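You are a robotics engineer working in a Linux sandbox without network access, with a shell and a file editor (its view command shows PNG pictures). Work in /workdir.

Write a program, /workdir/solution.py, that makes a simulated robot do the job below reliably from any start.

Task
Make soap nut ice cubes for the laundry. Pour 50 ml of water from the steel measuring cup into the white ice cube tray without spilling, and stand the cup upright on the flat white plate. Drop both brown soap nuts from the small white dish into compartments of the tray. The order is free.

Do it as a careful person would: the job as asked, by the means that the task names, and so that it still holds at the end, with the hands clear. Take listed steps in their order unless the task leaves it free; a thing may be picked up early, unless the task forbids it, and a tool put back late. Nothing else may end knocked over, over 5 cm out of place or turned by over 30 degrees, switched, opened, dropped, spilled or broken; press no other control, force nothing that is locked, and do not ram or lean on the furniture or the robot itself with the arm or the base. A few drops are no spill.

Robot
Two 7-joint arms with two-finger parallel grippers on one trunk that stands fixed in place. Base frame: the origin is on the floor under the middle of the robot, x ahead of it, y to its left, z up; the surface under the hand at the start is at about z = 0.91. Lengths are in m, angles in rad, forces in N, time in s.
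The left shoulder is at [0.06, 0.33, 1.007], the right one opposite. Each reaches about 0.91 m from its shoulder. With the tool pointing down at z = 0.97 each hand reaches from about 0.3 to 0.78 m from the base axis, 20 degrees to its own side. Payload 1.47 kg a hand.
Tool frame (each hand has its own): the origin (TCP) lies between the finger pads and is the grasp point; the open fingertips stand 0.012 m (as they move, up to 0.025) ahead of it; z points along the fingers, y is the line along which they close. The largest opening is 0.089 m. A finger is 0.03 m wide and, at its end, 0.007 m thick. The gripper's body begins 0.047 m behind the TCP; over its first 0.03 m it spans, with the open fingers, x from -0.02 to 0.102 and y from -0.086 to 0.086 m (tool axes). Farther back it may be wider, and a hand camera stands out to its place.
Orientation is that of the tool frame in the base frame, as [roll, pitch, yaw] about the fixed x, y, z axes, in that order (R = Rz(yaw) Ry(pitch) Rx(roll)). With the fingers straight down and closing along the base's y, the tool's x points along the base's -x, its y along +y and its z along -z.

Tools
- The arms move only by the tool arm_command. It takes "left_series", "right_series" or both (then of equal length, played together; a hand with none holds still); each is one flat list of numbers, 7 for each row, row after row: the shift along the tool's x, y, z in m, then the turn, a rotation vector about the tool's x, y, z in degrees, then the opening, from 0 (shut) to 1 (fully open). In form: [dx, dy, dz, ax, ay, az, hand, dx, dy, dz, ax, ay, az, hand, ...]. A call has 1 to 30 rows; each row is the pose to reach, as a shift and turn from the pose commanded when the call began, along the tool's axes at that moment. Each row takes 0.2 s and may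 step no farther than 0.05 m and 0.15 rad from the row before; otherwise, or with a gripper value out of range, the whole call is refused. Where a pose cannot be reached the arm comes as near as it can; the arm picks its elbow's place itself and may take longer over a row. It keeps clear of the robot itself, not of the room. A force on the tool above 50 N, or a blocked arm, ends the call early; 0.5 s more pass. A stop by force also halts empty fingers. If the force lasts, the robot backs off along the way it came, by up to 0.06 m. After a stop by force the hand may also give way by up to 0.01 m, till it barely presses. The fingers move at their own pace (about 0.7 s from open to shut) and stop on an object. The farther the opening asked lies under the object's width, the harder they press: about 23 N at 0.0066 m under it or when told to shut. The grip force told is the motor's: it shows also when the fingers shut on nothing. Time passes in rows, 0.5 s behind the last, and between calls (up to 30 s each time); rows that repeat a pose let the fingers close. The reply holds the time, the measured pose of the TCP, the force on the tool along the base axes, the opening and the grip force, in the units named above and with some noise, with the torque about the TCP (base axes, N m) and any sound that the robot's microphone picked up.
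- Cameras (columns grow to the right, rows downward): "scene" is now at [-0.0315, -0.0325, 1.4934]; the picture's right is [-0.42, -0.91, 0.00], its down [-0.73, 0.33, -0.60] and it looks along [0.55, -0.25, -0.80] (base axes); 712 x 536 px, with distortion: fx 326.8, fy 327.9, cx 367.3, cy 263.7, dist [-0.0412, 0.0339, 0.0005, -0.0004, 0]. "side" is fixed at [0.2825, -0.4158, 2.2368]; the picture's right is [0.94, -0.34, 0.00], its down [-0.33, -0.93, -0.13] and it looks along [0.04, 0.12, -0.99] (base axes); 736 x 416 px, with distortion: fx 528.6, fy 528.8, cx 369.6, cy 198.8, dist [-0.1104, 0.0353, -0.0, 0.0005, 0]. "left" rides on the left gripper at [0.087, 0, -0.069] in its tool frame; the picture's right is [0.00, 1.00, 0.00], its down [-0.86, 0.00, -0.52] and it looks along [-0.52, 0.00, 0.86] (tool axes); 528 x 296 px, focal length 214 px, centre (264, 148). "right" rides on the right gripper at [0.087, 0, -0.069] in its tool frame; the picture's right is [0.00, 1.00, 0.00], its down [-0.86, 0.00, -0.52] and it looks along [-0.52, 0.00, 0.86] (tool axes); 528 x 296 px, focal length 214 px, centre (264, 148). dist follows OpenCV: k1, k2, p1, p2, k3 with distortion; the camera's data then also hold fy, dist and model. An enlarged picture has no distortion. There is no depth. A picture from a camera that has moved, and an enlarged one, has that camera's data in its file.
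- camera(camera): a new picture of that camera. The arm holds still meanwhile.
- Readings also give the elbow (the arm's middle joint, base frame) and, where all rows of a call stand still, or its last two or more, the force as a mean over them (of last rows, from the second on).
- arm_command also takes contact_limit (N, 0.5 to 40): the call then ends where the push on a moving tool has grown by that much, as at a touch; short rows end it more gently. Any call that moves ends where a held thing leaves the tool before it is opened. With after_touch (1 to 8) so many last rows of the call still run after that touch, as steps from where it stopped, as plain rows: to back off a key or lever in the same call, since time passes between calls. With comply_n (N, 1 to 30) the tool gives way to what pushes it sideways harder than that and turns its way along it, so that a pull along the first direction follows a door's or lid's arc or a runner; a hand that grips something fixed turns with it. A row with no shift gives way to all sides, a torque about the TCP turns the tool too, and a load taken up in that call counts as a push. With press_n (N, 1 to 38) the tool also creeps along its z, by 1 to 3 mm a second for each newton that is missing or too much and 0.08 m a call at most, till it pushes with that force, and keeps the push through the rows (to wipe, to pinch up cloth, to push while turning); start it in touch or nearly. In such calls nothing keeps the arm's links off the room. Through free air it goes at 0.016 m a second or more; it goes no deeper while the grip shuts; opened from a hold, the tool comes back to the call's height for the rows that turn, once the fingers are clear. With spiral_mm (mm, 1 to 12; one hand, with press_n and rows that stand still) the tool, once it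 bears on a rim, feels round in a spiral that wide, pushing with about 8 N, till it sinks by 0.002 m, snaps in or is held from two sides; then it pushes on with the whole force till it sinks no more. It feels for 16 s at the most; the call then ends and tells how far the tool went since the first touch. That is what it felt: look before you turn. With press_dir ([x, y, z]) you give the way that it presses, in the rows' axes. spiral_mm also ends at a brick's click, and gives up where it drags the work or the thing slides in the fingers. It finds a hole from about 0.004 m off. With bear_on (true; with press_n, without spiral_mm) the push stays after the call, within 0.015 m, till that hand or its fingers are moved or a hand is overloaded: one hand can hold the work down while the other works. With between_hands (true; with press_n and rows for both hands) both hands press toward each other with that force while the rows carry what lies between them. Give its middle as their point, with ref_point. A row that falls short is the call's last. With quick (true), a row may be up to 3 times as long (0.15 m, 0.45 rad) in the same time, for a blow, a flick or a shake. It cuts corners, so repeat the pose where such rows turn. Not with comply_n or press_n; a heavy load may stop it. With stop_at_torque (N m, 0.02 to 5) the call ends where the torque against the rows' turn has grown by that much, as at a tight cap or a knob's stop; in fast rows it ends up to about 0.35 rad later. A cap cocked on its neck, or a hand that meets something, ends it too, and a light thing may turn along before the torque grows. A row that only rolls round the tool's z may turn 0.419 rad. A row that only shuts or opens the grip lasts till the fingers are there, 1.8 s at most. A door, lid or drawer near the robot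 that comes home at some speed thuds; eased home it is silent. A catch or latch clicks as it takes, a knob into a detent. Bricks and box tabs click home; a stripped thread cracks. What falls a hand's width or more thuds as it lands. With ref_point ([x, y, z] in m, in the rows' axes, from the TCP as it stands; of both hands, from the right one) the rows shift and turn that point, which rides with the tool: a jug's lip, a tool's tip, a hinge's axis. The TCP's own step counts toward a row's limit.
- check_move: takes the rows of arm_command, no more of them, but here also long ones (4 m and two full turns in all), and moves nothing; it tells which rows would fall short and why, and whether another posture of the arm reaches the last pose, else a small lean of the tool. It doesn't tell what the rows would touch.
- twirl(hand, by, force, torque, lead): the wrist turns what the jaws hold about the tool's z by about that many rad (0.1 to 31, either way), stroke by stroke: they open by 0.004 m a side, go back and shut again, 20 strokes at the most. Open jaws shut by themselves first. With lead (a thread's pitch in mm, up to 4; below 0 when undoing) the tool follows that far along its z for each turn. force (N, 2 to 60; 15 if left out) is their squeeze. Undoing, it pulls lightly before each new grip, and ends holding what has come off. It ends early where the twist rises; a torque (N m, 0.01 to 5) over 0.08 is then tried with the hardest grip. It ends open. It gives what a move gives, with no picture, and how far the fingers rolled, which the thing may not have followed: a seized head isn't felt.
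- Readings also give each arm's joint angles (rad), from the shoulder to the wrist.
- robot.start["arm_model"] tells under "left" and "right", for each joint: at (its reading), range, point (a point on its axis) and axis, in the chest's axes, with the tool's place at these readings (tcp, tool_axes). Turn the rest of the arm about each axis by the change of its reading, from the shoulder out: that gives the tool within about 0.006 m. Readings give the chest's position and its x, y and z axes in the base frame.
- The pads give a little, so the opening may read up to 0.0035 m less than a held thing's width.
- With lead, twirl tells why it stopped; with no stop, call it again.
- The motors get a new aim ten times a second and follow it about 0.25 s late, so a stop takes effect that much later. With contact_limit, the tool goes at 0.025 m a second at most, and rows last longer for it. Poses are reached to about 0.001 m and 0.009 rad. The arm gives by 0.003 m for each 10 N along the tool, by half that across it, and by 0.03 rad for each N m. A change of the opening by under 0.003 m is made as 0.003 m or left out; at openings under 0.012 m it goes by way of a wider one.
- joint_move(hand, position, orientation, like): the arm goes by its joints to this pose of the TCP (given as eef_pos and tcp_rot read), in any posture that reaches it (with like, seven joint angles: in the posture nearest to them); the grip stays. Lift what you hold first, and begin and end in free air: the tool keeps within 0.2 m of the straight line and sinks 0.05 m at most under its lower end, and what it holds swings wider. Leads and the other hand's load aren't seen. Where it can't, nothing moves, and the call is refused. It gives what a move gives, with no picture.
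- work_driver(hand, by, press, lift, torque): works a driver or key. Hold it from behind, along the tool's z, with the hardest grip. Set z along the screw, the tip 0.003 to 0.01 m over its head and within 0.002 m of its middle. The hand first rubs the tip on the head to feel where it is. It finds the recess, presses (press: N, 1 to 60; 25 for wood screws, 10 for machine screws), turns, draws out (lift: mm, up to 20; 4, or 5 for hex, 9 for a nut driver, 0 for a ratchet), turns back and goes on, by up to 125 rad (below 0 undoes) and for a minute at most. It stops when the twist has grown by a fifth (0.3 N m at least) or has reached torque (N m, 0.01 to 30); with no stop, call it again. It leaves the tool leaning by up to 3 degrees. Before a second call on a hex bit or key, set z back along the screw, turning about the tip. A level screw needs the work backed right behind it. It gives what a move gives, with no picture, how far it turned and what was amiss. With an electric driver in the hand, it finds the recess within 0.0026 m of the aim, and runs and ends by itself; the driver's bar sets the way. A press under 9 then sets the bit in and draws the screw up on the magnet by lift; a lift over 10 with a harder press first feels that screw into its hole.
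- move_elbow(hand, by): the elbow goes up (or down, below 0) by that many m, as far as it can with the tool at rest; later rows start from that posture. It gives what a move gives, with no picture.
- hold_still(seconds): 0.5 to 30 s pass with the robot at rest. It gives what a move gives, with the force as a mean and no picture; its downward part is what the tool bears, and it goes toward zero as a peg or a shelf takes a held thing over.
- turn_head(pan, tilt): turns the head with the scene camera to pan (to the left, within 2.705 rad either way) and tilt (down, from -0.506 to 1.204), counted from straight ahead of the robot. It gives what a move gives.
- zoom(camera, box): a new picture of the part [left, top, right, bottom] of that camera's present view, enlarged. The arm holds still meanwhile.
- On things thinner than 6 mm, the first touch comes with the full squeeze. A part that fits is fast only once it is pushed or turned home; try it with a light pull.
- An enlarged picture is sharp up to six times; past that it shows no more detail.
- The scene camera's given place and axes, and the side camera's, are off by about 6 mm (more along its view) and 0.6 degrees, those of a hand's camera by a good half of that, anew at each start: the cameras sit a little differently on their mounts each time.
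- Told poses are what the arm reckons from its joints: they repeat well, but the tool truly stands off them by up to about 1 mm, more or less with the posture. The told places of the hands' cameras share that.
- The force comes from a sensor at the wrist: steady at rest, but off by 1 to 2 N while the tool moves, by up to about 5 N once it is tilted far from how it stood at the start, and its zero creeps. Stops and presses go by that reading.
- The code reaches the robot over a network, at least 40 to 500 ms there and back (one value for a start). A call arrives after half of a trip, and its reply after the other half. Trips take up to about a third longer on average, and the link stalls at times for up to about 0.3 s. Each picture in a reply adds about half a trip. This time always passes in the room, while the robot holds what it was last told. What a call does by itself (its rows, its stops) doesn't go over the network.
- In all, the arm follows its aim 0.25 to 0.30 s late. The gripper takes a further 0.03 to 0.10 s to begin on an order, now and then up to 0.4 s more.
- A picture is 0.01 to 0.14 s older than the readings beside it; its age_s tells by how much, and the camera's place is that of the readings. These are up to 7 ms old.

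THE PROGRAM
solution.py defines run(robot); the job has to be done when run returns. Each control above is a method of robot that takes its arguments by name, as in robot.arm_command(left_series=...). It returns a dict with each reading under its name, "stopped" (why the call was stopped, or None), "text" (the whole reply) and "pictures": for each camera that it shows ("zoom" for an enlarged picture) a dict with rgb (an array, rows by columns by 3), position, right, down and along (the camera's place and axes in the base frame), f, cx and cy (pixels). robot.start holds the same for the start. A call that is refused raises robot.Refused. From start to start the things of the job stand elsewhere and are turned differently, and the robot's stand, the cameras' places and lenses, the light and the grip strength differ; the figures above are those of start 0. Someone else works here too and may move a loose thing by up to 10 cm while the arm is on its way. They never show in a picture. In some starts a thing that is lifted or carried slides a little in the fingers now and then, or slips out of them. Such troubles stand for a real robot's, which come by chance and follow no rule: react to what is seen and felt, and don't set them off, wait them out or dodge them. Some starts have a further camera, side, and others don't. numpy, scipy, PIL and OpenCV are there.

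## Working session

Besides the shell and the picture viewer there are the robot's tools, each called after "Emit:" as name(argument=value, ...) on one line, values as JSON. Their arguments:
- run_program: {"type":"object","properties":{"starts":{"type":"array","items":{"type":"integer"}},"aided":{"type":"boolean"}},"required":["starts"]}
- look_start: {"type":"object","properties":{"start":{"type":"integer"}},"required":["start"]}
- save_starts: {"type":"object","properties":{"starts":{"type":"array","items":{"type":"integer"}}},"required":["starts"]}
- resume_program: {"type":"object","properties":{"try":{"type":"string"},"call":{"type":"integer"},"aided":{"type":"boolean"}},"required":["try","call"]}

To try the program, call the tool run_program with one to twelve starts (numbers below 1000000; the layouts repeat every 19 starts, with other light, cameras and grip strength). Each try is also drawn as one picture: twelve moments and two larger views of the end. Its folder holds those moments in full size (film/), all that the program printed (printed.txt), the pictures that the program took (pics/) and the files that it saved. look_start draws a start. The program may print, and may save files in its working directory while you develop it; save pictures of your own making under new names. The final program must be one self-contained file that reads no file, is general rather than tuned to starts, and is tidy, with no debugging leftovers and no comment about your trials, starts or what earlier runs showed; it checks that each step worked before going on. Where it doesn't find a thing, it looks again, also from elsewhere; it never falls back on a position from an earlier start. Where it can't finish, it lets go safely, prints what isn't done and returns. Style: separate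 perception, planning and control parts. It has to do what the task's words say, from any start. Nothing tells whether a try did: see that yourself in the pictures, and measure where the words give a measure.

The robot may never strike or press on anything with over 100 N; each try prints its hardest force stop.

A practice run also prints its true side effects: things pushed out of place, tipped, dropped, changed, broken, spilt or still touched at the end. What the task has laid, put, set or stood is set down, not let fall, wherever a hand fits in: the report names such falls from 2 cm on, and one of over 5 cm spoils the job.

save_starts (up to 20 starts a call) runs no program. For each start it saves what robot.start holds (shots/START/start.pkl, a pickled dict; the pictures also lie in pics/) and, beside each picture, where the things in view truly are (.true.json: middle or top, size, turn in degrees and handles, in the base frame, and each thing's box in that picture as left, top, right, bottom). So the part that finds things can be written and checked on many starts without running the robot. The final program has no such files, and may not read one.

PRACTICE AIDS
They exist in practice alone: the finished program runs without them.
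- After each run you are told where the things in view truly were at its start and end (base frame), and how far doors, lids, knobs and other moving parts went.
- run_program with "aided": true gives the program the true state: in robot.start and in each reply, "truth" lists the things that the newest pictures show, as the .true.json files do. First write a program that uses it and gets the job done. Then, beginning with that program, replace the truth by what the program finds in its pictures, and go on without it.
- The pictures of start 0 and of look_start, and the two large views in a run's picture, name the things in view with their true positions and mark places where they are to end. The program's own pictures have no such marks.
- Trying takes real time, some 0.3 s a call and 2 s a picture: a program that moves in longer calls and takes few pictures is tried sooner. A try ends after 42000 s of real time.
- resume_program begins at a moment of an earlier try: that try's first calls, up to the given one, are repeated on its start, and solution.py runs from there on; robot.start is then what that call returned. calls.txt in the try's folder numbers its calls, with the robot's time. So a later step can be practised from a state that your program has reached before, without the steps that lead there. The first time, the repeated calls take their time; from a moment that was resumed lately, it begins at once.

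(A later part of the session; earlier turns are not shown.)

```bash
cd /workdir && cat src/b_percep.py
```

```text
# ------------------------------------------------------------------------------------------
# Perception
# ------------------------------------------------------------------------------------------

NUT_GRID = 0.001


class View:
    """A picture of the hand's camera, and where it was taken from.

    mount is the camera's true pose in the frame that the robot tells; each group of
    points in blockers (base frame) is a convex body that hides what lies behind it."""

    def __init__(self, picture, mount, blockers=()):
        self.rgb = picture["rgb"].astype(np.float32)
        self.focal, self.centre = picture["f"], np.array([picture["cx"], picture["cy"]]) - 0.5
        axes = np.column_stack([picture["right"], picture["down"], picture["along"]])
        self.told = Pose(np.array(picture["position"]), nearest_rotation(axes))
        self.camera = self.told * mount
        grey = self.rgb.mean(2)
        self.shade = np.log(grey + 0.1 * np.percentile(grey, 95) + 1)
        self.free = np.zeros(grey.shape, np.uint8)
        self.free[2:-2, 2:-2] = 1
        for body in blockers:
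            cv2.fillConvexPoly(self.free, cv2.convexHull(self.project(body).round().astype(np.int32)), 0)

    def within(self, frame):
        """The same view, for points that are given in this frame."""
        view = copy(self)
        view.camera = frame.inverse() * self.camera
        return view

    def project(self, points):
        local = self.camera.inverse().apply(points)
        return self.centre + self.focal * local[..., :2] / np.maximum(local[..., 2:], 1e-3)

    def sample(self, image, points, smooth=cv2.INTER_CUBIC):
        """The image's values at a two-dimensional array of points."""
        pixels = self.project(points).astype(np.float32)
        return cv2.remap(image, pixels[..., 0], pixels[..., 1], smooth, borderMode=cv2.BORDER_REPLICATE)

    def sees(self, points):
        return self.sample(self.free, points, cv2.INTER_NEAREST) > 0


def meet_plane(eye, through, z):
    """Where the rays from eye through these points reach the height z."""
    return eye + (through - eye) * ((z - eye[2]) / (through[..., 2:] - eye[2]))


def grid(low, high, z, step):
    """Level grid of points; its rows go along x and its columns along y."""
    x, y = np.meshgrid(np.arange(low[0], high[0], step), np.arange(low[1], high[1], step), indexing="ij")
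    return np.stack([x, y, np.full_like(x, z)], -1)


def around(point, reach):
    return point[:2] - reach, point[:2] + reach


def grid_around(point, reach, z, step):
    return grid(*around(point, reach), z, step)


def small_pose(numbers):
    return Pose(np.asarray(numbers[:3]), turn(numbers[3:]))


def counter_matches(first, second):
    """Pairs of points at which two views put the same patch of the counter's grain."""
    half, slack, points = 14, 14, grid(*WORK_AREA, COUNTER_Z, 0.0015)
    grains, usable = [], True
    for view in (first, second):
        shade = view.sample(view.shade, points)
        grains.append(cv2.GaussianBlur(shade, (0, 0), 1.0) - cv2.GaussianBlur(shade, (0, 0), 5.0))
        red, green, _ = np.moveaxis(cv2.GaussianBlur(view.sample(view.rgb, points), (0, 0), 2.0), -1, 0)
        usable = usable & view.sees(points) & (red > 1.2 * green)
    usable = ndimage.minimum_filter(usable, 2 * half + 5)
    pairs, edge = [], half + slack
    for i in range(edge, points.shape[0] - edge, 10):
        for j in range(edge, points.shape[1] - edge, 10):
            if not usable[i, j]:
                continue
            score = cv2.matchTemplate(grains[1][i - edge:i + edge + 1, j - edge:j + edge + 1],
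                                      grains[0][i - half:i + half + 1, j - half:j + half + 1],
                                      cv2.TM_CCOEFF_NORMED)
            a, b = np.unravel_index(score.argmax(), score.shape)
            if score[a, b] > 0.5 and 0 < min(a, b) and max(a, b) < 2 * slack:
                shift = [a + peak_offset(score[a - 1:a + 2, b]), b + peak_offset(score[a, b - 1:b + 2])]
                pairs.append([points[i, j], points[i, j] + np.r_[np.subtract(shift, slack) * 0.0015, 0]])
    return np.reshape(pairs, (-1, 2, 3))


def peak_offset(three):
    return 0.5 * (three[0] - three[2]) / min(three[0] - 2 * three[1] + three[2], -1e-9)


def calibrate(views):
    """Find the camera's mount by which the views agree on the counter; the views take it on.

    Returns the mount and the number of patches that it brings together."""
    numbers, agreeing = np.zeros(6), 0
    for tolerance in (0.003, 0.0007):
        sights = []
        for first, second in combinations(views, 2):
            pairs = counter_matches(first, second)
            sights.append([(view.told, view.camera.inverse().apply(pairs[:, k]))
                           for k, view in enumerate((first, second))])

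        def gaps(numbers):
            def place(told, local):
                camera = told * small_pose(numbers)
                return meet_plane(camera.p, camera.apply(local), COUNTER_Z)[:, :2]
            return np.vstack([place(*a) - place(*b) for a, b in sights])

        def misfit(numbers):
            return np.r_[gaps(numbers).ravel(), numbers * np.repeat([0.05, 0.03], 3)]

        numbers = optimize.least_squares(misfit, numbers, loss="cauchy", f_scale=tolerance).x
        agreeing = int((np.linalg.norm(gaps(numbers), axis=1) < 0.0012).sum())
        for view in views:
            view.camera = view.told * small_pose(numbers)
    return small_pose(numbers), agreeing


def find_wall(views):
    """The y at which the dark counter ends at the light wall on the right, or None."""
    points = grid((0.33, -0.9), (0.6, -0.42), COUNTER_Z, 0.002)
    rise, seen = 0.0, 0.0
    for view in views:
        sees = ndimage.minimum_filter(view.sees(points), 9)
        slope = ndimage.gaussian_filter1d(view.sample(view.shade, points), 1.5, axis=1, order=1)
        rise, seen = rise + (np.tanh(-slope / 0.06) * sees).sum(0), seen + sees.sum(0)
    score = rise / np.maximum(seen, points.shape[0])
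    peaks = np.flatnonzero((score == ndimage.maximum_filter1d(score, 9)) & (score > 0.5))
    return float(points[0, peaks[-1], 1]) if len(peaks) else None


@dataclass(frozen=True)
class Outline:
    """The edges of a thing's top, in its own frame: points, and normals from light to dark.

    Of a shiny thing's edge, either side may be the lighter."""
    name: str
    top: float
    points: np.ndarray
    normals: np.ndarray
    yaws: tuple = (0.0,)
    shiny: bool = False


def ring(radius, count=120):
    normals = heading(np.linspace(0, 2 * np.pi, count, endpoint=False))
    return radius * normals, normals


def frame(middle, size, corner, spacing):
    """Points and outward normals along the sides of a rectangle, without its corners."""
    points, normals = [], []
    for across, along in ((0, 1), (1, 0)):
        half = size[along] / 2 - corner
        for side, offset in product((-1, 1), np.linspace(-half, half, int(2 * half / spacing) + 1)):
            normals.append(side * np.eye(3)[across])
            points.append(middle + normals[-1] * size[across] / 2 + np.eye(3)[along] * offset)
    return np.array(points), np.array(normals)


CELLS = np.array([[(i - 3) * CELL_PITCH[0], (j - 0.5) * CELL_PITCH[1], 0.0]
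                  for i in range(7) for j in range(2)])


def tray_edges():
    border = frame(np.zeros(3), TRAY_SIZE, 0.012, 0.003)
    cells = [frame(cell, CELL_SIZE, 0.005, 0.008) for cell in CELLS]
    return (np.vstack([border[0]] + [points for points, _ in cells]),
            np.vstack([border[1]] + [-normals for _, normals in cells]))


TRAY = Outline("tray", TRAY_TOP, *tray_edges(), yaws=tuple(np.radians(np.arange(0, 180, 2))))
PLATE = Outline("plate", PLATE_TOP, *ring(PLATE_RADIUS))
DISH = Outline("dish", DISH_TOP, *ring(DISH_RADIUS))
CUP = Outline("cup", COUNTER_Z + CUP_HEIGHT, *ring(CUP_RADIUS), shiny=True)


def edge_field(views, points, either_way, faint=0.03):
    """Sum over the views of the direction from light to dark (complex), and how many see each point.

    With either_way the angles are doubled, so that opposite directions count alike."""
    field, seen = 0.0, 0.0
    for view in views:
        shade = view.sample(view.shade, points)
        fall = -(ndimage.gaussian_filter(shade, 1.0, order=(1, 0))
                 + 1j * ndimage.gaussian_filter(shade, 1.0, order=(0, 1)))
        direction = fall / np.hypot(np.abs(fall), faint)
        sees = ndimage.minimum_filter(view.sees(points), 5)
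        field, seen = field + sees * (direction ** 2 if either_way else direction), seen + sees
    return field, seen


def search(outline, views, area, rise=0.0, step=0.002):
    """The pose within area at which the views show the outline best, and a score up to 1.

    rise is the height over the counter of what the thing stands on."""
    size = int(np.linalg.norm(outline.points, axis=1).max() / step) + 2
    points = grid(np.subtract(area[0], size * step), np.add(area[1], size * step), outline.top + rise, step)
    field, seen = edge_field(views, points, outline.shiny)
    layers = np.dstack([field.real, field.imag]).astype(np.float32)
    best = (None, 0.0)
    for yaw in outline.yaws:
        R = turn(UP * yaw)
        i, j = (np.round(outline.points @ R.T / step).astype(int) + size).T[:2]
        normals = ((outline.normals @ R.T) @ [1, 1j, 0]) ** (2 if outline.shiny else 1)
        template = np.zeros((2 * size + 1, 2 * size + 1, 3), np.float32)
        np.add.at(template, (i, j), np.column_stack([normals.real, normals.imag, np.ones(len(i))]))
        count = cv2.matchTemplate(seen.astype(np.float32), template[..., 2], cv2.TM_CCORR)
        least = 0.4 * len(i) * min(len(views), 3)
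        score = cv2.matchTemplate(layers, template[..., :2], cv2.TM_CCORR) / np.maximum(count, least)
        a, b = np.unravel_index(score.argmax(), score.shape)
        if score[a, b] > best[1]:
            best = upright(points[a + size, b + size], yaw), float(score[a, b])
    return best


def fit(outline, view, pose, reach):
    """Shift and turn pose till the outline lies on the view's edges, looking this far for them."""
    pixel = np.linalg.norm(pose.p - view.camera.p) / view.focal
    step, width = pixel / 3, 0.8 * pixel
    offsets = np.arange(-reach - 3 * width, reach + 3 * width, step)
    lanes = pose.apply(outline.points[:, None] + outline.normals[:, None] * offsets[:, None])
    fall = -ndimage.gaussian_filter1d(view.sample(view.shade, lanes), width / step, axis=1, order=1)
    peak = np.where(np.abs(offsets) <= reach, fall, -np.inf).argmax(1)
    seen = view.sees(lanes)[:, np.abs(offsets) <= 0.002].all(1)
    found = lanes[np.arange(len(lanes)), peak][seen]
    if seen.mean() < 0.2:
        return pose

    def moved(numbers):
        return pose * upright([*numbers[:2], 0.0], numbers[2] if len(outline.yaws) > 1 else 0.0)

    def misfit(numbers):
        return ((moved(numbers).inverse().apply(found) - outline.points[seen]) * outline.normals[seen]).sum(1)

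    return moved(optimize.least_squares(misfit, np.zeros(3), loss="cauchy", f_scale=width / 2).x)


def find_white(outline, views, last=None):
    """The pose of the tray, the dish or the plate, or None. last is where it was seen before."""
    pose, score = search(outline, views, WORK_AREA if last is None else around(last.p, 0.12))
    if last is not None:
        unmoved, unmoved_score = search(replace(outline, yaws=(last.yaw,)), views, around(last.p, 0.006))
        if unmoved_score > score - 0.05:
            pose, score = unmoved, unmoved_score
    if score < 0.6:
        return None
    if len(views) == 1:
        for reach in (0.004, 0.002):
            pose = fit(outline, views[0], pose, reach)
    return pose


def find_cup(views, area):
    """Roughly where the rim of an upright cup is, on the counter or on something flat, or None."""
    best, best_score = None, 0.35
    for floor in (COUNTER_Z, PLATE_FLOOR, PLATE_TOP, TRAY_TOP):
        pose, score = search(CUP, views, area, floor - COUNTER_Z)
        score -= 2 * (floor - COUNTER_Z)
        if score > best_score:
            best, best_score = pose.p, score
    return best


def rim_scores(view, rims, blur):
    """How clearly an enlarged picture shows an upright cup's rim at each of rims, from 0 to about 1.

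    The rim has two circles of edges, its outline and the step inside it, with none next to them."""
    fall = (ndimage.gaussian_filter(view.shade, 0.8, order=(0, 1))
            + 1j * ndimage.gaussian_filter(view.shade, 0.8, order=(1, 0)))
    field = view.free * (fall / np.hypot(np.abs(fall), 0.02)) ** 2
    layers = cv2.GaussianBlur(np.dstack([field.real, field.imag]).astype(np.float32), (0, 0), blur)
    middle, circle = rims.mean(0), ring(1.0, 90)[0]
    outline = view.project(middle + CUP_RADIUS * circle) @ [1, 1j]
    normals = -np.exp(2j * np.angle(np.roll(outline, -1) - np.roll(outline, 1)))
    scores = 0.0
    for radius, depth, weight in ((0.04, 0.0, 1.0), (0.0412, 0.0, -0.7),
                                  (0.0377, 0.0029, 1.0), (0.0365, 0.0029, -0.7)):
        edge = radius * circle - depth * UP
        through = meet_plane(view.camera.p, middle + edge, middle[2])
        shown = (depth == 0) | (level_distance(through, middle) < CUP_RADIUS - 0.0007)
        values = view.sample(layers, rims[:, None] + edge[shown], cv2.INTER_LINEAR)
        scores += weight * (values[..., 0] @ normals.real[shown] + values[..., 1] @ normals.imag[shown])
    return scores / len(circle)


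def lattice(*spans):
    """All combinations of the values from low to high, for each (low, high, step) of spans."""
    return np.array(list(product(*(np.arange(low, high + step / 2, step) for low, high, step in spans))))


def measure_rim(view, rough):
    """The middle of the rim of a standing cup in an enlarged picture, or None."""
    rim, ray = rough, rough - view.camera.p
    axes = np.array([[1, 0, 0], [0, 1, 0], 1.5 * ray / ray[2]])
    for reach, step, blur in ((0.007, 0.0005, 1.5), (0.001, 0.0001, 1.0)):
        rims = rim + lattice(*[(-reach, reach, step)] * 2, (-reach, reach, 2 * step)) @ axes
        scores = rim_scores(view, rims, blur)
        rim = rims[scores.argmax()]
    return rim if scores.max() > 0.6 else None


def slide_in_fingers(view, cup):
    """The pose of the held cup, shifted in its own x and z till its rim fits the picture, or None.

    The water's edge looks like a rim that has slid far down, so a long slide needs a higher score."""
    local = view.within(cup)
    for forth, down, step, enough in ((0.003, 0.004, 0.0005, 0.45), (0.009, 0.04, 0.001, 0.3)):
        slides = lattice((-forth, forth, 0.0003), (-0.0012, 0.0012, 0.0006), (-down, 0.004, step))
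        scores = rim_scores(local, slides, 1.0) + 4 * np.minimum(slides[:, 2], 0)
        if scores.max() > enough:
            return cup * upright(slides[scores.argmax()])
    return None


def swivel_in_fingers(view, cup, water):
    """The pose of the held cup, swung about the line between the pads till its floor fits the picture.

    It goes by the crease round the back of the floor, which seems higher where water covers it."""
    angles = np.radians(np.arange(-16, 6, 0.125))
    crease = CUP_FLOOR_RADIUS * heading(np.radians(np.arange(110, 251))) - CUP_DEPTH * UP
    points = np.array([cup.apply(crease @ turn([0.0, angle, 0.0]).T) for angle in angles])
    height = 1e-6 * water / (np.pi * CUP_INNER_RADIUS ** 2)
    surface = cup.apply([(height - CUP_DEPTH) * UP, [CUP_INNER_RADIUS, 0, 0]])[:, 2].min()
    points[..., 2] += 0.25 * np.maximum(surface - points[..., 2], 0)
    pixel = max(view.focal / 388, 0.8)
    detail = np.abs(cv2.GaussianBlur(view.shade, (0, 0), 0.7 * pixel)
                    - cv2.GaussianBlur(view.shade, (0, 0), 1.8 * pixel))
    score = view.sample(detail / (detail + 0.02), points, cv2.INTER_LINEAR).mean(1)
    score = ndimage.gaussian_filter1d(score, 3)
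    score -= np.percentile(score, 25)
    peaks = (score == ndimage.maximum_filter1d(score, 11)) & (score > 0.55 * score.max())
    return cup * Pose(np.zeros(3), turn([0.0, angles[peaks.argmax()], 0.0]))


def find_held_cup(view, expected, water):
    """The pose of the cup in the fingers, with about this many ml in it, or None."""
    cup = expected
    for _ in range(2):
        cup = slide_in_fingers(view, cup)
        if cup is None:
            return None
        cup = swivel_in_fingers(view, cup, water)
    return cup


def find_handle(views, rim):
    """The direction of the handle of the cup with this rim, and its lead over any other direction."""
    points = grid_around(rim, HANDLE_REACH + 0.01, rim[2], 0.001)
    field, seen = edge_field(views, points, either_way=True, faint=0.012)
    yaws = np.radians(np.arange(360))
    middle = rim + heading(yaws)[:, None] * np.arange(0.046, HANDLE_REACH - 0.012, 0.001)[:, None]
    sides = []
    for side in (-1, 1):
        edge = middle + heading(yaws + side * np.pi / 2)[:, None] * HANDLE_WIDTH / 2
        i, j, _ = np.moveaxis(np.round((edge - points[0, 0]) / 0.001).astype(int), -1, 0)
        agreement = (field[i, j] * -np.exp(-2j * yaws)[:, None]).real
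        sides.append(agreement.sum(1) / np.maximum(seen[i, j].sum(1), 0.6 * i.shape[1]))
    score = np.min(sides, axis=0)
    best = yaws[score.argmax()]
    return float(wrap(best)), float(score.max() - score[np.abs(wrap(yaws - best)) > 0.4].max())


def water_in(view, rim):
    """The ml in an upright cup, from the line on its far wall below which the wall looks blue.

    That line lies 0.8 mm under the surface. Returns None if no such line stands out."""
    depths = np.arange(0.008, CUP_DEPTH + 0.003, 0.0001)
    around = bearing(rim - view.camera.p) + np.linspace(-1.2, 1.2, 120)
    wall = rim + heading(around) * CUP_WALL_RADIUS - depths[:, None, None] * UP
    red, green, blue = np.moveaxis(view.sample(view.rgb, wall).clip(0, 255) + 10, -1, 0)
    step = ndimage.gaussian_filter1d(np.log((green + blue) / (2 * red)), 5, axis=0, order=1,
                                     mode="nearest").mean(1)
    line_at = step.argmax()
    elsewhere = step[np.abs(depths - depths[line_at]) > 0.002].max()
    if step[line_at] < 1.4 * elsewhere:
        return None
    return 1e6 * np.pi * CUP_INNER_RADIUS ** 2 * (CUP_DEPTH - depths[line_at] + 0.0008)


def nuts_on_white(view, points, inside):
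    """The middles of the nuts in a grid of points, of which inside marks those over a white thing."""
    usable = inside & view.sees(points)
    if not usable.any():
        return []
    red, _, blue = np.moveaxis(view.sample(view.rgb, points), -1, 0)
    red, blue = red / np.percentile(red[usable], 70), blue / np.percentile(blue[usable], 70)
    brown = usable & (blue < 0.62 * red)
    mask = ndimage.binary_fill_holes(brown | (usable & (blue < 0.22)))
    labels, count = ndimage.label(ndimage.binary_opening(mask, iterations=2))
    nuts = []
    for part in (labels == k for k in range(1, count + 1)):
        spot = points[part]
        middle, area = spot.mean(0), len(spot) * NUT_GRID ** 2
        if brown[part].mean() < 0.25 or not 0.6e-4 < area < 9e-4:
            continue
        if area < 4.8e-4:
            nuts.append(middle)
        else:   # two nuts that touch
            side = (spot - middle) @ np.linalg.svd(spot - middle, full_matrices=False)[2][0] > 0
            nuts += [spot[side].mean(0), spot[~side].mean(0)]
    return nuts


def nuts_in_round(view, thing, radius, floor):
    """The nuts in the dish or on the plate."""
    points = grid_around(thing.p, radius, floor + NUT_RADIUS, NUT_GRID)
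    return nuts_on_white(view, points, level_distance(meet_plane(view.camera.p, points, thing.p[2]), thing.p)
                         < radius - 0.005)


def nuts_at_tray(view, tray):
    """The number of the cell of each nut that is in one, and the nuts that lie on top of the tray."""
    points = grid_around(tray.p, TRAY_SIZE[0] / 2, COUNTER_Z + 0.003 + NUT_RADIUS, NUT_GRID)
    on_top = tray.inverse().apply(meet_plane(view.camera.p, points, TRAY_TOP))
    cells, filled, loose = tray.apply(CELLS), [], []
    for nut in nuts_on_white(view, points, (np.abs(on_top[..., :2]) < TRAY_SIZE / 2 - 0.003).all(-1)):
        cell = int(level_distance(cells, nut).argmin())
        if (np.abs((nut - cells[cell]) @ tray.R)[:2] < CELL_SIZE / 2 - 0.001).all():
            filled.append(cell)
        else:
            loose.append(meet_plane(view.camera.p, nut, TRAY_TOP + NUT_RADIUS))
    return filled, loose


def new_spot(earlier, later, bare):
    """Where a thing of a nut's size has turned up on the counter between like pictures, or None.

    bare tells of points whether the counter is free there."""
    points = grid(*WORK_AREA, COUNTER_Z + NUT_RADIUS, 0.002)
    change, seen = 0.0, 0.0
    for first, second in zip(earlier, later):
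        sees = ndimage.minimum_filter(first.sees(points) & second.sees(points), 5)
        before, after = (np.log(view.sample(view.rgb, points).clip(0, 255) + 12) for view in (first, second))
        difference = cv2.GaussianBlur(after - before, (0, 0), 0.8)
        difference -= np.median(difference[sees], axis=0)
        change, seen = change + sees * np.minimum(np.abs(difference).mean(-1), 0.3), seen + sees
    change = change / np.maximum(seen, 2)
    score = (cv2.GaussianBlur(change, (0, 0), 3.0) - 1.5 * cv2.GaussianBlur(change, (0, 0), 9.0)) * bare(points)
    return points[np.unravel_index(score.argmax(), score.shape)] if score.max() > 0.03 else None
```

```bash
cd /workdir && cat src/c_plan.py
```

```text
# ------------------------------------------------------------------------------------------
# Planning
# ------------------------------------------------------------------------------------------

PLAN_MARGIN, MOVE_MARGIN = 0.007, 0.003   # clearance asked when planning ahead, and when moving
JOINT_MARGIN = 0.12
STAGING_Z = COUNTER_Z + 0.19              # joint moves are made at this height or above
CUP_LEAN, CUP_GRASP_DEPTH = np.radians(30), 0.014
NUT_OPENING, HANDLE_OPENING = 0.038, 0.036
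LOW_LIFT = 0.012                          # the cup travels this high while the counter is free
CARRY_Z = TRAY_TOP + 0.012                # what is carried over the tray has its bottom here
POUR_CLEARANCE, LIP_SETBACK = 0.004, 0.028
FACET = 2 * np.pi / 14                    # the rim's flat faces, on which the pads hold best


def tool_rotation(yaw, lean=0.0):
    """Fingers down with the tool's x along yaw, then swung toward that x by lean."""
    x = heading(yaw)
    return np.column_stack([x, np.cross(-UP, x), -UP]) @ turn([0.0, lean, 0.0])


def line(start, goal, step=0.04, swing=0.13):
    """Poses along the straight way from start (left out) to goal."""
    shift, rotation = goal.p - start.p, rotation_vector(goal.R @ start.R.T)
    count = int(max(np.linalg.norm(shift) / step, np.linalg.norm(rotation) / swing)) + 1
    return [Pose(start.p + shift * part, turn(rotation * part) @ start.R)
            for part in np.arange(1, count + 1) / count]


def lines(*poses, **pace):
    return [pose for start, goal in zip(poses, poses[1:]) for pose in line(start, goal, **pace)]


def fingertip_reach(opening):
    """How far the fingertips stand ahead of the TCP."""
    return 0.025 - 0.013 * (opening / FULL_OPENING) ** 3


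def mirrored(points):
    points = np.array(points, float)
    return np.vstack([points, points * [1, -1, 1]])


def fingertip_points(opening):
    return mirrored([(x, opening / 2 + y, fingertip_reach(opening))
                     for x in (-0.015, 0.0, 0.015) for y in (0.0, 0.007)])


def finger_bodies(opening):
    """Each finger with its links, as the corners of a convex body (tool axes)."""
    half, tip = opening / 2, fingertip_reach(opening)
    finger = np.array([(x, half + y, z) for x in (-0.018, 0.018) for y, z in
                       ((-0.002, tip + 0.002), (0.011, tip + 0.002), (-0.004, -0.07), (0.028, -0.025), (0.06, -0.07))])
    return [finger, finger * [1, -1, 1]]


def hand_points(opening):
    """Outermost points of the fingers, the gripper's body and its camera (tool axes)."""
    half = opening / 2
    links = [(x, half + y, z) for x in (-0.017, 0.017)
             for y, z in ((0.018, -0.02), (0.042, -0.047), (0.042, -0.077))]
    body = [(x, y, z) for x, y in ((-0.038, 0.05), (0.038, 0.05), (-0.06, 0.025))
            for z in (-0.09, -0.14)]
    camera = [(0.105, 0.024, -0.056), (0.118, 0.024, -0.078), (0.081, 0.024, -0.1)]
    return np.vstack([fingertip_points(opening), mirrored(links + body + camera)])


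def box_distance(points, pose, half):
    beyond = np.abs(pose.inverse().apply(points)) - half
    return np.linalg.norm(np.maximum(beyond, 0), axis=1) + np.minimum(beyond.max(1), 0)


def round_distance(points, top, radius):
    """Distance to an upright cylinder that stands on the counter, given by its top's middle."""
    beyond = np.column_stack([level_distance(points, top) - radius, points[:, 2] - top[2]])
    return np.linalg.norm(np.maximum(beyond, 0), axis=1) + np.minimum(beyond.max(1), 0)


@dataclass
class Scene:
    """What is known of the room. Each thing's pose is that of the middle of its top."""
    wall: float              # y of the wall on the right
    back: float              # from this x on, things that the job doesn't use may stand tall
    tray: Pose = None
    dish: Pose = None
    plate: Pose = None
    cup: Pose = None         # its x along the handle; None while it is in the hand

    def clearance(self, points):
        """Distance of each point from the nearest thing."""
        x, y, z = points.T
        distances = [y - self.wall, z - COUNTER_Z, self.back - x]
        if self.tray is not None:
            distances.append(box_distance(points, self.tray.shifted(-UP), [*TRAY_SIZE / 2, 1.0]))
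        for thing, radius in ((self.dish, DISH_RADIUS), (self.plate, PLATE_RADIUS),
                              (self.cup, CUP_RADIUS)):
            if thing is not None:
                distances.append(round_distance(points, thing.p, radius))
        if self.plate is not None:   # flat things stand in a row with the plate
            distances.append(np.maximum(self.plate.p[0] - 0.085 - x, z - PLATE_TOP))
        if self.cup is not None:
            handle = self.cup * upright([HANDLE_REACH / 2, 0, -0.002])
            distances.append(box_distance(points, handle, [HANDLE_REACH / 2, HANDLE_WIDTH / 2, 0.003]))
        return np.min(distances, axis=0)

    def is_bare(self, point):
        """Whether the cup can stand under this point, no nearer to the counter's edge than the tray."""
        bottom = at_height(point, COUNTER_Z + 0.01) + ring(CUP_RADIUS, 24)[0]
        return self.clearance(bottom).min() > 0.008 and point[0] > self.tray.p[0]


class Arm:
    """Kinematics and bulk of an arm, from the model that the robot gives."""

    def __init__(self, model, chest):
        self.zero, self.limits = np.array(model["at"]), np.array(model["range"])
        self.points = chest.apply(model["point"])
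        self.axes = unit(np.array(model["axis"]) @ chest.R.T)
        self.tool = chest * Pose(np.array(model["tcp"]), nearest_rotation(np.transpose(model["tool_axes"])))
        self.shoulder = self.points[0]

    def forward(self, joints):
        """The tool's pose, and a point and the axis of each joint."""
        turns = turn(self.axes * (joints - self.zero)[:, None])
        R, shift, points, axes = np.eye(3), np.zeros(3), np.empty((7, 3)), np.empty((7, 3))
        for k in range(7):
            points[k], axes[k] = R @ self.points[k] + shift, R @ self.axes[k]
            R = R @ turns[k]
            shift = points[k] - R @ self.points[k]
        return Pose(shift, R) * self.tool, points, axes

    def solve(self, joints, goal, free=1.0):
        """The joint angles that reach goal with the least motion, as the robot picks them."""
        for _ in range(40):
            tool, points, axes = self.forward(joints)
            error = np.r_[goal.p - tool.p, rotation_vector(goal.R @ tool.R.T)]
            if np.abs(error).max() < 5e-4:
                return joints
            jacobian = np.vstack([np.cross(axes, tool.p - points).T, axes.T]) * free
            step = jacobian.T @ np.linalg.solve(jacobian @ jacobian.T + 1e-5 * np.eye(6), error)
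            joints = joints + step * min(1.0, 0.5 / np.abs(step).max())
        return None

    def postures(self, goal):
        """Joint angles for goal with the elbow up, upright first and then leaning to the sides."""
        swing = bearing(goal.p - self.shoulder)
        for twist in (0.0, 0.5, -0.5):
            seed = np.array([swing - twist, -0.3, twist, 1.8, 0.0, 1.6, 0.0])
            seed[6] = bearing(self.forward(seed)[0].R.T @ goal.R[:, 0])
            joints = self.solve(seed, goal, free=np.arange(7) != 2)
            if joints is not None:
                yield np.r_[joints[:6], wrap(joints[6])]

    def bulk(self, joints):
        """The tool's pose, and the middles and radii of balls that enclose the arm."""
        tool, points, axes = self.forward(joints)
        elbow, wrist = points[3], points[4]
        forearm = wrist + axes[4] * ((elbow - wrist) @ axes[4])
        balls = [((self.shoulder + elbow) / 2, 0.08), (elbow, 0.11), (elbow - 0.075 * axes[3], 0.065),
                 (forearm, 0.075), (forearm + 0.05 * axes[4] - 0.07 * axes[3], 0.067),
                 ((2 * forearm + wrist) / 3, 0.065), ((forearm + 2 * wrist) / 3, 0.065),
                 (wrist, 0.07), (wrist - 0.055 * axes[5], 0.052), (wrist - 0.055 * axes[5] - 0.075 * axes[4], 0.04),
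                 (tool.apply([0, 0, -0.25]), 0.06), (tool.apply([0, 0, -0.18]), 0.05)]
        return tool, *map(np.array, zip(*balls))

    def room(self, joints, scene, load):
        """The least clearance of the arm and of the points load, which ride with the tool."""
        tool, middles, radii = self.bulk(joints)
        distances = scene.clearance(np.vstack([middles, tool.apply(load)]))
        distances[:len(radii)] -= radii
        return distances.min()

    def follow(self, joints, path, scene, load, margin=PLAN_MARGIN):
        """The joint angles at the end of path, or None if the arm can't follow it freely.

        A path may begin too close to a thing or to a joint's limit, as long as it gets no closer."""
        if joints is None:
            return None
        slack = JOINT_MARGIN * margin / PLAN_MARGIN
        low = np.minimum(self.limits[:, 0] + slack, joints - 0.005)
        high = np.maximum(self.limits[:, 1] - slack, joints + 0.005)
        margin = min(margin, self.room(joints, scene, load) - 0.001)
        for pose in path:
            before, joints = joints, self.solve(joints, pose)
            if (joints is None or np.abs(joints - before).max() > 0.4
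                    or (joints < low).any() or (joints > high).any()
                    or self.room(joints, scene, load) < margin):
                return None
        return joints

    def swings_freely(self, start, goal, scene, load):
        """Whether a joint move between these postures keeps well clear of everything."""
        inside = (goal > self.limits[:, 0] + JOINT_MARGIN) & (goal < self.limits[:, 1] - JOINT_MARGIN)
        rooms = [self.room(joints, scene, load) for joints in np.linspace(start, goal, 16)]
        return inside.all() and min(rooms) > min(0.015, rooms[0] - 0.002) and rooms[-1] > 0.015


@dataclass(frozen=True)
class Route:
    """A way for the empty hand: rows, then perhaps a joint move to posture and more rows."""
    opening: float
    rows: list
    end: np.ndarray
    staging: Pose = None
    posture: np.ndarray = None
    last_rows: list = ()


def routes(arm, scene, joints, goal, opening):
    """Ways for the empty hand to goal, the plainest first."""
    def staged(pose):
        x, y, z = pose.p
        return Pose(np.array([min(x, scene.back - 0.2), max(y, scene.wall + 0.25), max(z, STAGING_Z)]), pose.R)

    def raised(pose, z):
        return Pose(at_height(pose.p, z), pose.R)

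    load, here = hand_points(opening), arm.forward(joints)[0]
    top = max(here.p[2], goal.p[2])
    for via in ([], [raised(here, top + 0.04), raised(goal, top + 0.04)]):
        rows = lines(here, *via, goal)
        end = arm.follow(joints, rows, scene, load)
        if end is not None and abs(end[2]) < 0.7:
            yield Route(opening, rows, end)
            break
    for spin in (0.0, -0.5 * np.sign(joints[6])):   # a spin may keep the last joint off its limit
        rows = line(here, Pose(staged(here).p, here.R @ turn([0.0, 0.0, spin])))
        start = arm.follow(joints, rows, scene, load, MOVE_MARGIN)
        if start is not None:
            break
    else:
        return
    last_rows = line(staged(goal), goal)
    for posture in arm.postures(staged(goal)):
        end = arm.follow(posture, last_rows, scene, load)
        if end is not None and arm.swings_freely(start, posture, scene, load):
            yield Route(opening, rows, end, staged(goal), posture, last_rows)


def viewpoint(target, distance, yaw, lean):
    """The tool's pose that puts target into the middle of the picture."""
    R = tool_rotation(yaw, lean)
    return Pose(target - R @ (CAMERA_AT + distance * CAMERA_ALONG), R)


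def viewpoints_above(target, distance):
    return [viewpoint(target, distance, yaw, np.radians(31)) for yaw in (0.0, 0.6, -0.6, 1.3, -1.3)]


def viewpoints_into_cup(rim, yaw_now, used):
    """Slanted views of the cup's far wall, from other sides than those already used if possible."""
    def cost(yaw):
        return abs(wrap(yaw - yaw_now)) + sum(4.0 * max(1 - abs(wrap(yaw - other)) / 0.65, 0) for other in used)

    return [viewpoint(rim, 0.18, yaw, np.radians(lean))
            for yaw in sorted(np.radians(np.arange(-180, 180, 20)), key=cost) for lean in (-6, -15)]


def nut_grasps(scene, nut, others):
    """Upright grasps of a nut at the level of its underside, those with most room first.

    The fingers are wider than a nut, so they may stand a little aside."""
    bowls = [(scene.dish, DISH_RADIUS, 0.053), (scene.plate, PLATE_RADIUS, 0.075)]
    level = at_height(nut, nut[2] - NUT_RADIUS + fingertip_reach(0.0) + 0.001)
    grasps = []
    for yaw, aside in product(np.radians(np.arange(-90, 91, 15)), (0.0, -0.004, 0.004)):
        grasp = Pose(level + aside * heading(yaw), tool_rotation(yaw))
        tips = grasp.apply(fingertip_points(NUT_OPENING))
        rooms = [level_distance(tips, other).min() - NUT_RADIUS for other in others] + [0.005]
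        for bowl, radius, floor_radius in bowls:
            distance = level_distance(tips, bowl.p)
            inside = level_distance(nut, bowl.p) < radius
            rooms.append(floor_radius - distance.max() if inside else distance.min() - radius)
        if nut[2] < TRAY_TOP:
            rooms.append(box_distance(tips, scene.tray, [*TRAY_SIZE / 2, 1.0]).min())
        grasps.append((min(rooms) - 0.001 * abs(yaw) - 0.3 * abs(aside), grasp))
    return [grasp for _, grasp in sorted(grasps, key=lambda pair: -pair[0])]


def cell_for_nut(tray, used, near):
    """The number of an unused cell near this point, away from the tray's end and from its middle.

    The middle is where the water goes."""
    cost = level_distance(tray.apply(CELLS), near) + 10 * np.abs(np.abs(CELLS[:, 0]) - 2 * CELL_PITCH[0])
    return min((cell for cell in range(len(CELLS)) if cell not in used), key=lambda cell: cost[cell])


def over_cell(tray, cell, bottom, yaw_now):
    """The tool's pose with the fingertips at height bottom over a cell, closing along its short side."""
    yaw = min((tray.yaw + np.pi / 2, tray.yaw - np.pi / 2),
              key=lambda yaw: abs(wrap(yaw)) + 0.1 * abs(wrap(yaw - yaw_now)))
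    return Pose(at_height(tray.apply(CELLS[cell]), bottom + fingertip_reach(0.0)), tool_rotation(yaw))


def cup_points(handle, bottom=CUP_HEIGHT):
    """Outermost points of a cup whose handle points this way, in a frame at the middle of its rim."""
    tip = upright(np.zeros(3), handle).apply(mirrored([(HANDLE_REACH, HANDLE_WIDTH / 2, 0.0)]))
    wall = [ring(CUP_RADIUS - 0.0017, 24)[0] - depth * UP for depth in np.linspace(0.004, bottom, 13)]
    return np.vstack([ring(CUP_RADIUS, 24)[0], *wall, tip])


@dataclass(frozen=True)
class Hold:
    """How the cup sits in the hand. The cup's frame has its x toward the lip that pours."""
    cup: Pose        # in the tool's frame
    handle: float    # direction of the handle in the cup's frame

    def tool(self, cups):
        return [cup * self.cup.inverse() for cup in cups]

    @cached_property
    def load(self):
        return np.vstack([hand_points(2 * CUP_RADIUS), self.cup.apply(cup_points(self.handle))])


def glide(start, point, spin=0.0):
    """Upright poses from start to point, turning by spin, with a gentle start and stop."""
    steps = max(np.linalg.norm(point - start.p) / 0.026, abs(spin) / 0.09)
    count = int(steps) + (3 if steps > 0.15 else 1)
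    times = np.arange(1, count + 1) / count
    return [upright(start.p + (point - start.p) * part, start.yaw + spin * part)
            for part in times ** 2 * (3 - 2 * times)]


def water_kept(tilt):
    """The ml that stay in the cup at this tilt."""
    x = np.linspace(-CUP_INNER_RADIUS, CUP_INNER_RADIUS, 401)
    depth = np.maximum(CUP_DEPTH - (CUP_INNER_RADIUS - x) * np.tan(tilt), 0)
    return 1e6 * (2 * np.sqrt(np.maximum(CUP_INNER_RADIUS ** 2 - x ** 2, 0)) * depth).sum() * (x[1] - x[0])


def tilt_keeping(water):
    tilts = np.radians(np.arange(88.0, 0.0, -0.5))
    return float(np.interp(water, [water_kept(tilt) for tilt in tilts], tilts))


@dataclass(frozen=True)
class Pour:
    """The tilt at which the water reaches the lip, and that at which enough of it has run out."""
    onset: float
    end: float

    def strokes(self, scene, cup, hold):
        """The cup's poses: slowly to short of the onset, briskly to the end, and back to upright.

        A brisk stream splashes less than a trickle."""
        def ramp(start, stop, pace):
            return list(np.linspace(start, stop, int(abs(stop - start) / pace) + 2)[1:])

        ready = max(self.onset - 0.24, 0.05)
        tilts = (ramp(0.0, ready, 0.065) + [ready] * 2, ramp(ready, self.end, 0.135) + [self.end],
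                 ramp(self.end, 0.0, 0.135)[:-1])
        to_ready, over, back = ([tipped(scene, cup, hold, tilt) for tilt in stroke] for stroke in tilts)
        return to_ready, over, back + [cup]


def tipped(scene, cup, hold, tilt):
    """The upright cup tipped about its lip, and lowered as far as what is under it allows."""
    R = cup.R @ turn([0.0, tilt, 0.0])
    pose = Pose(cup.apply([CUP_RADIUS, 0, 0]) - R[:, 0] * CUP_RADIUS, R)
    points, fall = hold.tool([pose])[0].apply(hold.load), 0.0
    for _ in range(10):
        fall += max(scene.clearance(points - fall * UP).min() - POUR_CLEARANCE, 0.0)
    return pose.shifted(-fall * UP)


def pouring_place(tray, yaw):
    """The upright cup with its lip over the nearer row of cells, pointing at the tray's middle."""
    setback = LIP_SETBACK / max(abs(np.sin(yaw - tray.yaw)), 0.7)
    return upright(at_height(tray.p - heading(yaw) * (CUP_RADIUS + setback), CARRY_Z + CUP_HEIGHT), yaw)


def carries_to_tray(scene, cup):
    """Ways for the lifted cup to the tray: low as far as the counter is free, then up and over.

    Those to a long side come first, for there the lip can get lowest."""
    options = []
    for side in np.radians(np.arange(0, 360, 15)):
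        yaw = scene.tray.yaw + side
        for spin in wrap(yaw - cup.yaw) + np.array([-2, 0, 2]) * np.pi:
            if abs(spin) < 4.0:
                options.append((abs(spin) + 5.0 * abs(np.cos(side)), yaw, spin))
    for _, yaw, spin in sorted(options):
        goal, gate = pouring_place(scene.tray, yaw), cup.p
        for point in np.linspace(cup.p, at_height(goal.p, cup.p[2]), 40):
            if scene.clearance(point + ring(CUP_RADIUS + 0.012, 24)[0] - CUP_HEIGHT * UP).min() < PLAN_MARGIN:
                break
            gate = point
        low = glide(cup, gate, spin)
        up = glide(low[-1], at_height(gate, goal.p[2]))
        yield low, up + glide(up[-1], goal.p)


def plan_to_plate(arm, scene, joints, cup, hold, margin=PLAN_MARGIN):
    """The cup's poses to above the plate's middle, from where it can be set down, or None."""
    up = glide(cup, at_height(cup.p, CARRY_Z + CUP_HEIGHT))
    above = at_height(scene.plate.p, CARRY_Z + CUP_HEIGHT)
    for spin in sorted(np.arange(-7, 8) * 0.4, key=abs):
        cups = up + glide(up[-1], above, spin)
        down = glide(cups[-1], at_height(above, PLATE_TOP + 0.01 + CUP_HEIGHT))
        if arm.follow(joints, hold.tool(cups + down), scene, hold.load, margin) is not None:
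            return cups
    return None


def plan_to_tray(arm, scene, joints, cup, hold, pour, margin=PLAN_MARGIN):
    """The two legs of a way to the tray at whose end the arm can pour and go on to the plate."""
    for low, high in carries_to_tray(scene, cup):
        there = arm.follow(joints, hold.tool(low + high), scene, hold.load, margin)
        if there is None:
            continue
        poured = arm.follow(there, hold.tool(sum(pour.strokes(scene, high[-1], hold), [])),
                            Scene(scene.wall, scene.back), hold.load, margin)
        if poured is not None and plan_to_plate(arm, scene, poured, high[-1], hold, margin):
            return low, high
    return None


def cup_grasp(rim, yaw):
    """The tool's pose across the cup's rim, leaning back from the lip at yaw."""
    return Pose(rim - CUP_GRASP_DEPTH * UP, tool_rotation(yaw, CUP_LEAN))


def cup_hovers(arm, scene, joints, pour):
    """Routes to above the cup from which it can be taken, poured (if pour) and stood on the plate.

    The handle lies under the gripper, between the fingers. Gives each route with the lip's yaw."""
    lifted_scene = replace(scene, cup=None)
    for offset in (0.0, FACET, -FACET):
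        cup = upright(scene.cup.p, scene.cup.yaw + np.pi + offset)
        grasp = cup_grasp(cup.p, cup.yaw)
        hold, hover = Hold(grasp.inverse() * cup, np.pi - offset), grasp.shifted(0.07 * UP)
        if replace(lifted_scene, plate=None).clearance(grasp.apply(hand_points(FULL_OPENING))).min() < PLAN_MARGIN / 2:
            continue
        lifted = cup.shifted(LOW_LIFT * UP)
        for route in routes(arm, scene, joints, hover, FULL_OPENING):
            held = arm.follow(route.end, lines(hover, grasp, grasp.shifted(LOW_LIFT * UP)),
                              Scene(scene.wall, scene.back), hand_points(FULL_OPENING))
            if held is not None and (plan_to_tray(arm, lifted_scene, held, lifted, hold, pour) if pour
                                     else plan_to_plate(arm, lifted_scene, held, lifted, hold)):
                yield route, cup.yaw


def sliding_grasps(cup):
    """Grasps by which to slide the cup: across the handle, else across the rim from the other side.

    Gives the tool's pose, its opening before the grasp and the width that it then holds."""
    for lean, along, flip in product((0.0, 0.45), (0.09, 0.07, 0.105), (0.0, np.pi)):
        R = tool_rotation(cup.yaw + flip, lean)
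        point = cup.apply([along, 0.0, 0.0]) - R[:, 2] * (fingertip_reach(HANDLE_WIDTH) - 0.011)
        yield Pose(point, R), HANDLE_OPENING, HANDLE_WIDTH
    for offset in np.radians([0, 25, -25, 50, -50]):
        yield (Pose(cup.p - 0.01 * UP, tool_rotation(cup.yaw + offset, np.radians(48))),
               FULL_OPENING, 2 * CUP_RADIUS - 0.002)


def cup_slides(arm, scene, joints):
    """Ways to slide the cup off the wall and with its handle toward free room.

    Gives the route to above the grasp, the grasp as sliding_grasps gives it, and the cup's poses."""
    cup, others = scene.cup, replace(scene, cup=None, plate=None)
    wanted = max(scene.wall + 0.11 - cup.p[1], 0.0)

    def cost(move):
        shift, spin = move
        return (3 * max(abs(wrap(cup.yaw + spin - 0.75 * np.pi)) - np.pi / 4, 0) + abs(spin) / 2
                + 30 * abs(shift - wanted))

    moves = [(shift, spin) for shift in (wanted, wanted / 2, wanted + 0.04)
             for spin in np.radians(np.arange(-135, 136, 15))
             if (shift > 0.015 or abs(spin) > 0.5)
             and (not shift or level_distance(cup.p + [0, shift, 0], scene.plate.p) > PLATE_RADIUS + CUP_RADIUS)]
    approaches = []
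    for grasp in sliding_grasps(cup):
        tool, opening, _ = grasp
        hover = tool.shifted(0.06 * UP)
        for route in routes(arm, scene, joints, hover, opening):
            approaches.append((route, grasp, arm.follow(route.end, line(hover, tool), others, hand_points(opening))))
    for shift, spin in sorted(moves, key=cost):
        cups = glide(cup, cup.p + [0, shift, 0], spin)
        for route, grasp, held in approaches:
            hold = Hold(grasp[0].inverse() * cup, 0.0)
            load = np.vstack([hand_points(grasp[1]), hold.cup.apply(cup_points(0.0, CUP_HEIGHT - 0.015))])
            if arm.follow(held, hold.tool(cups), others, load) is not None:
                yield route, grasp, cups
```

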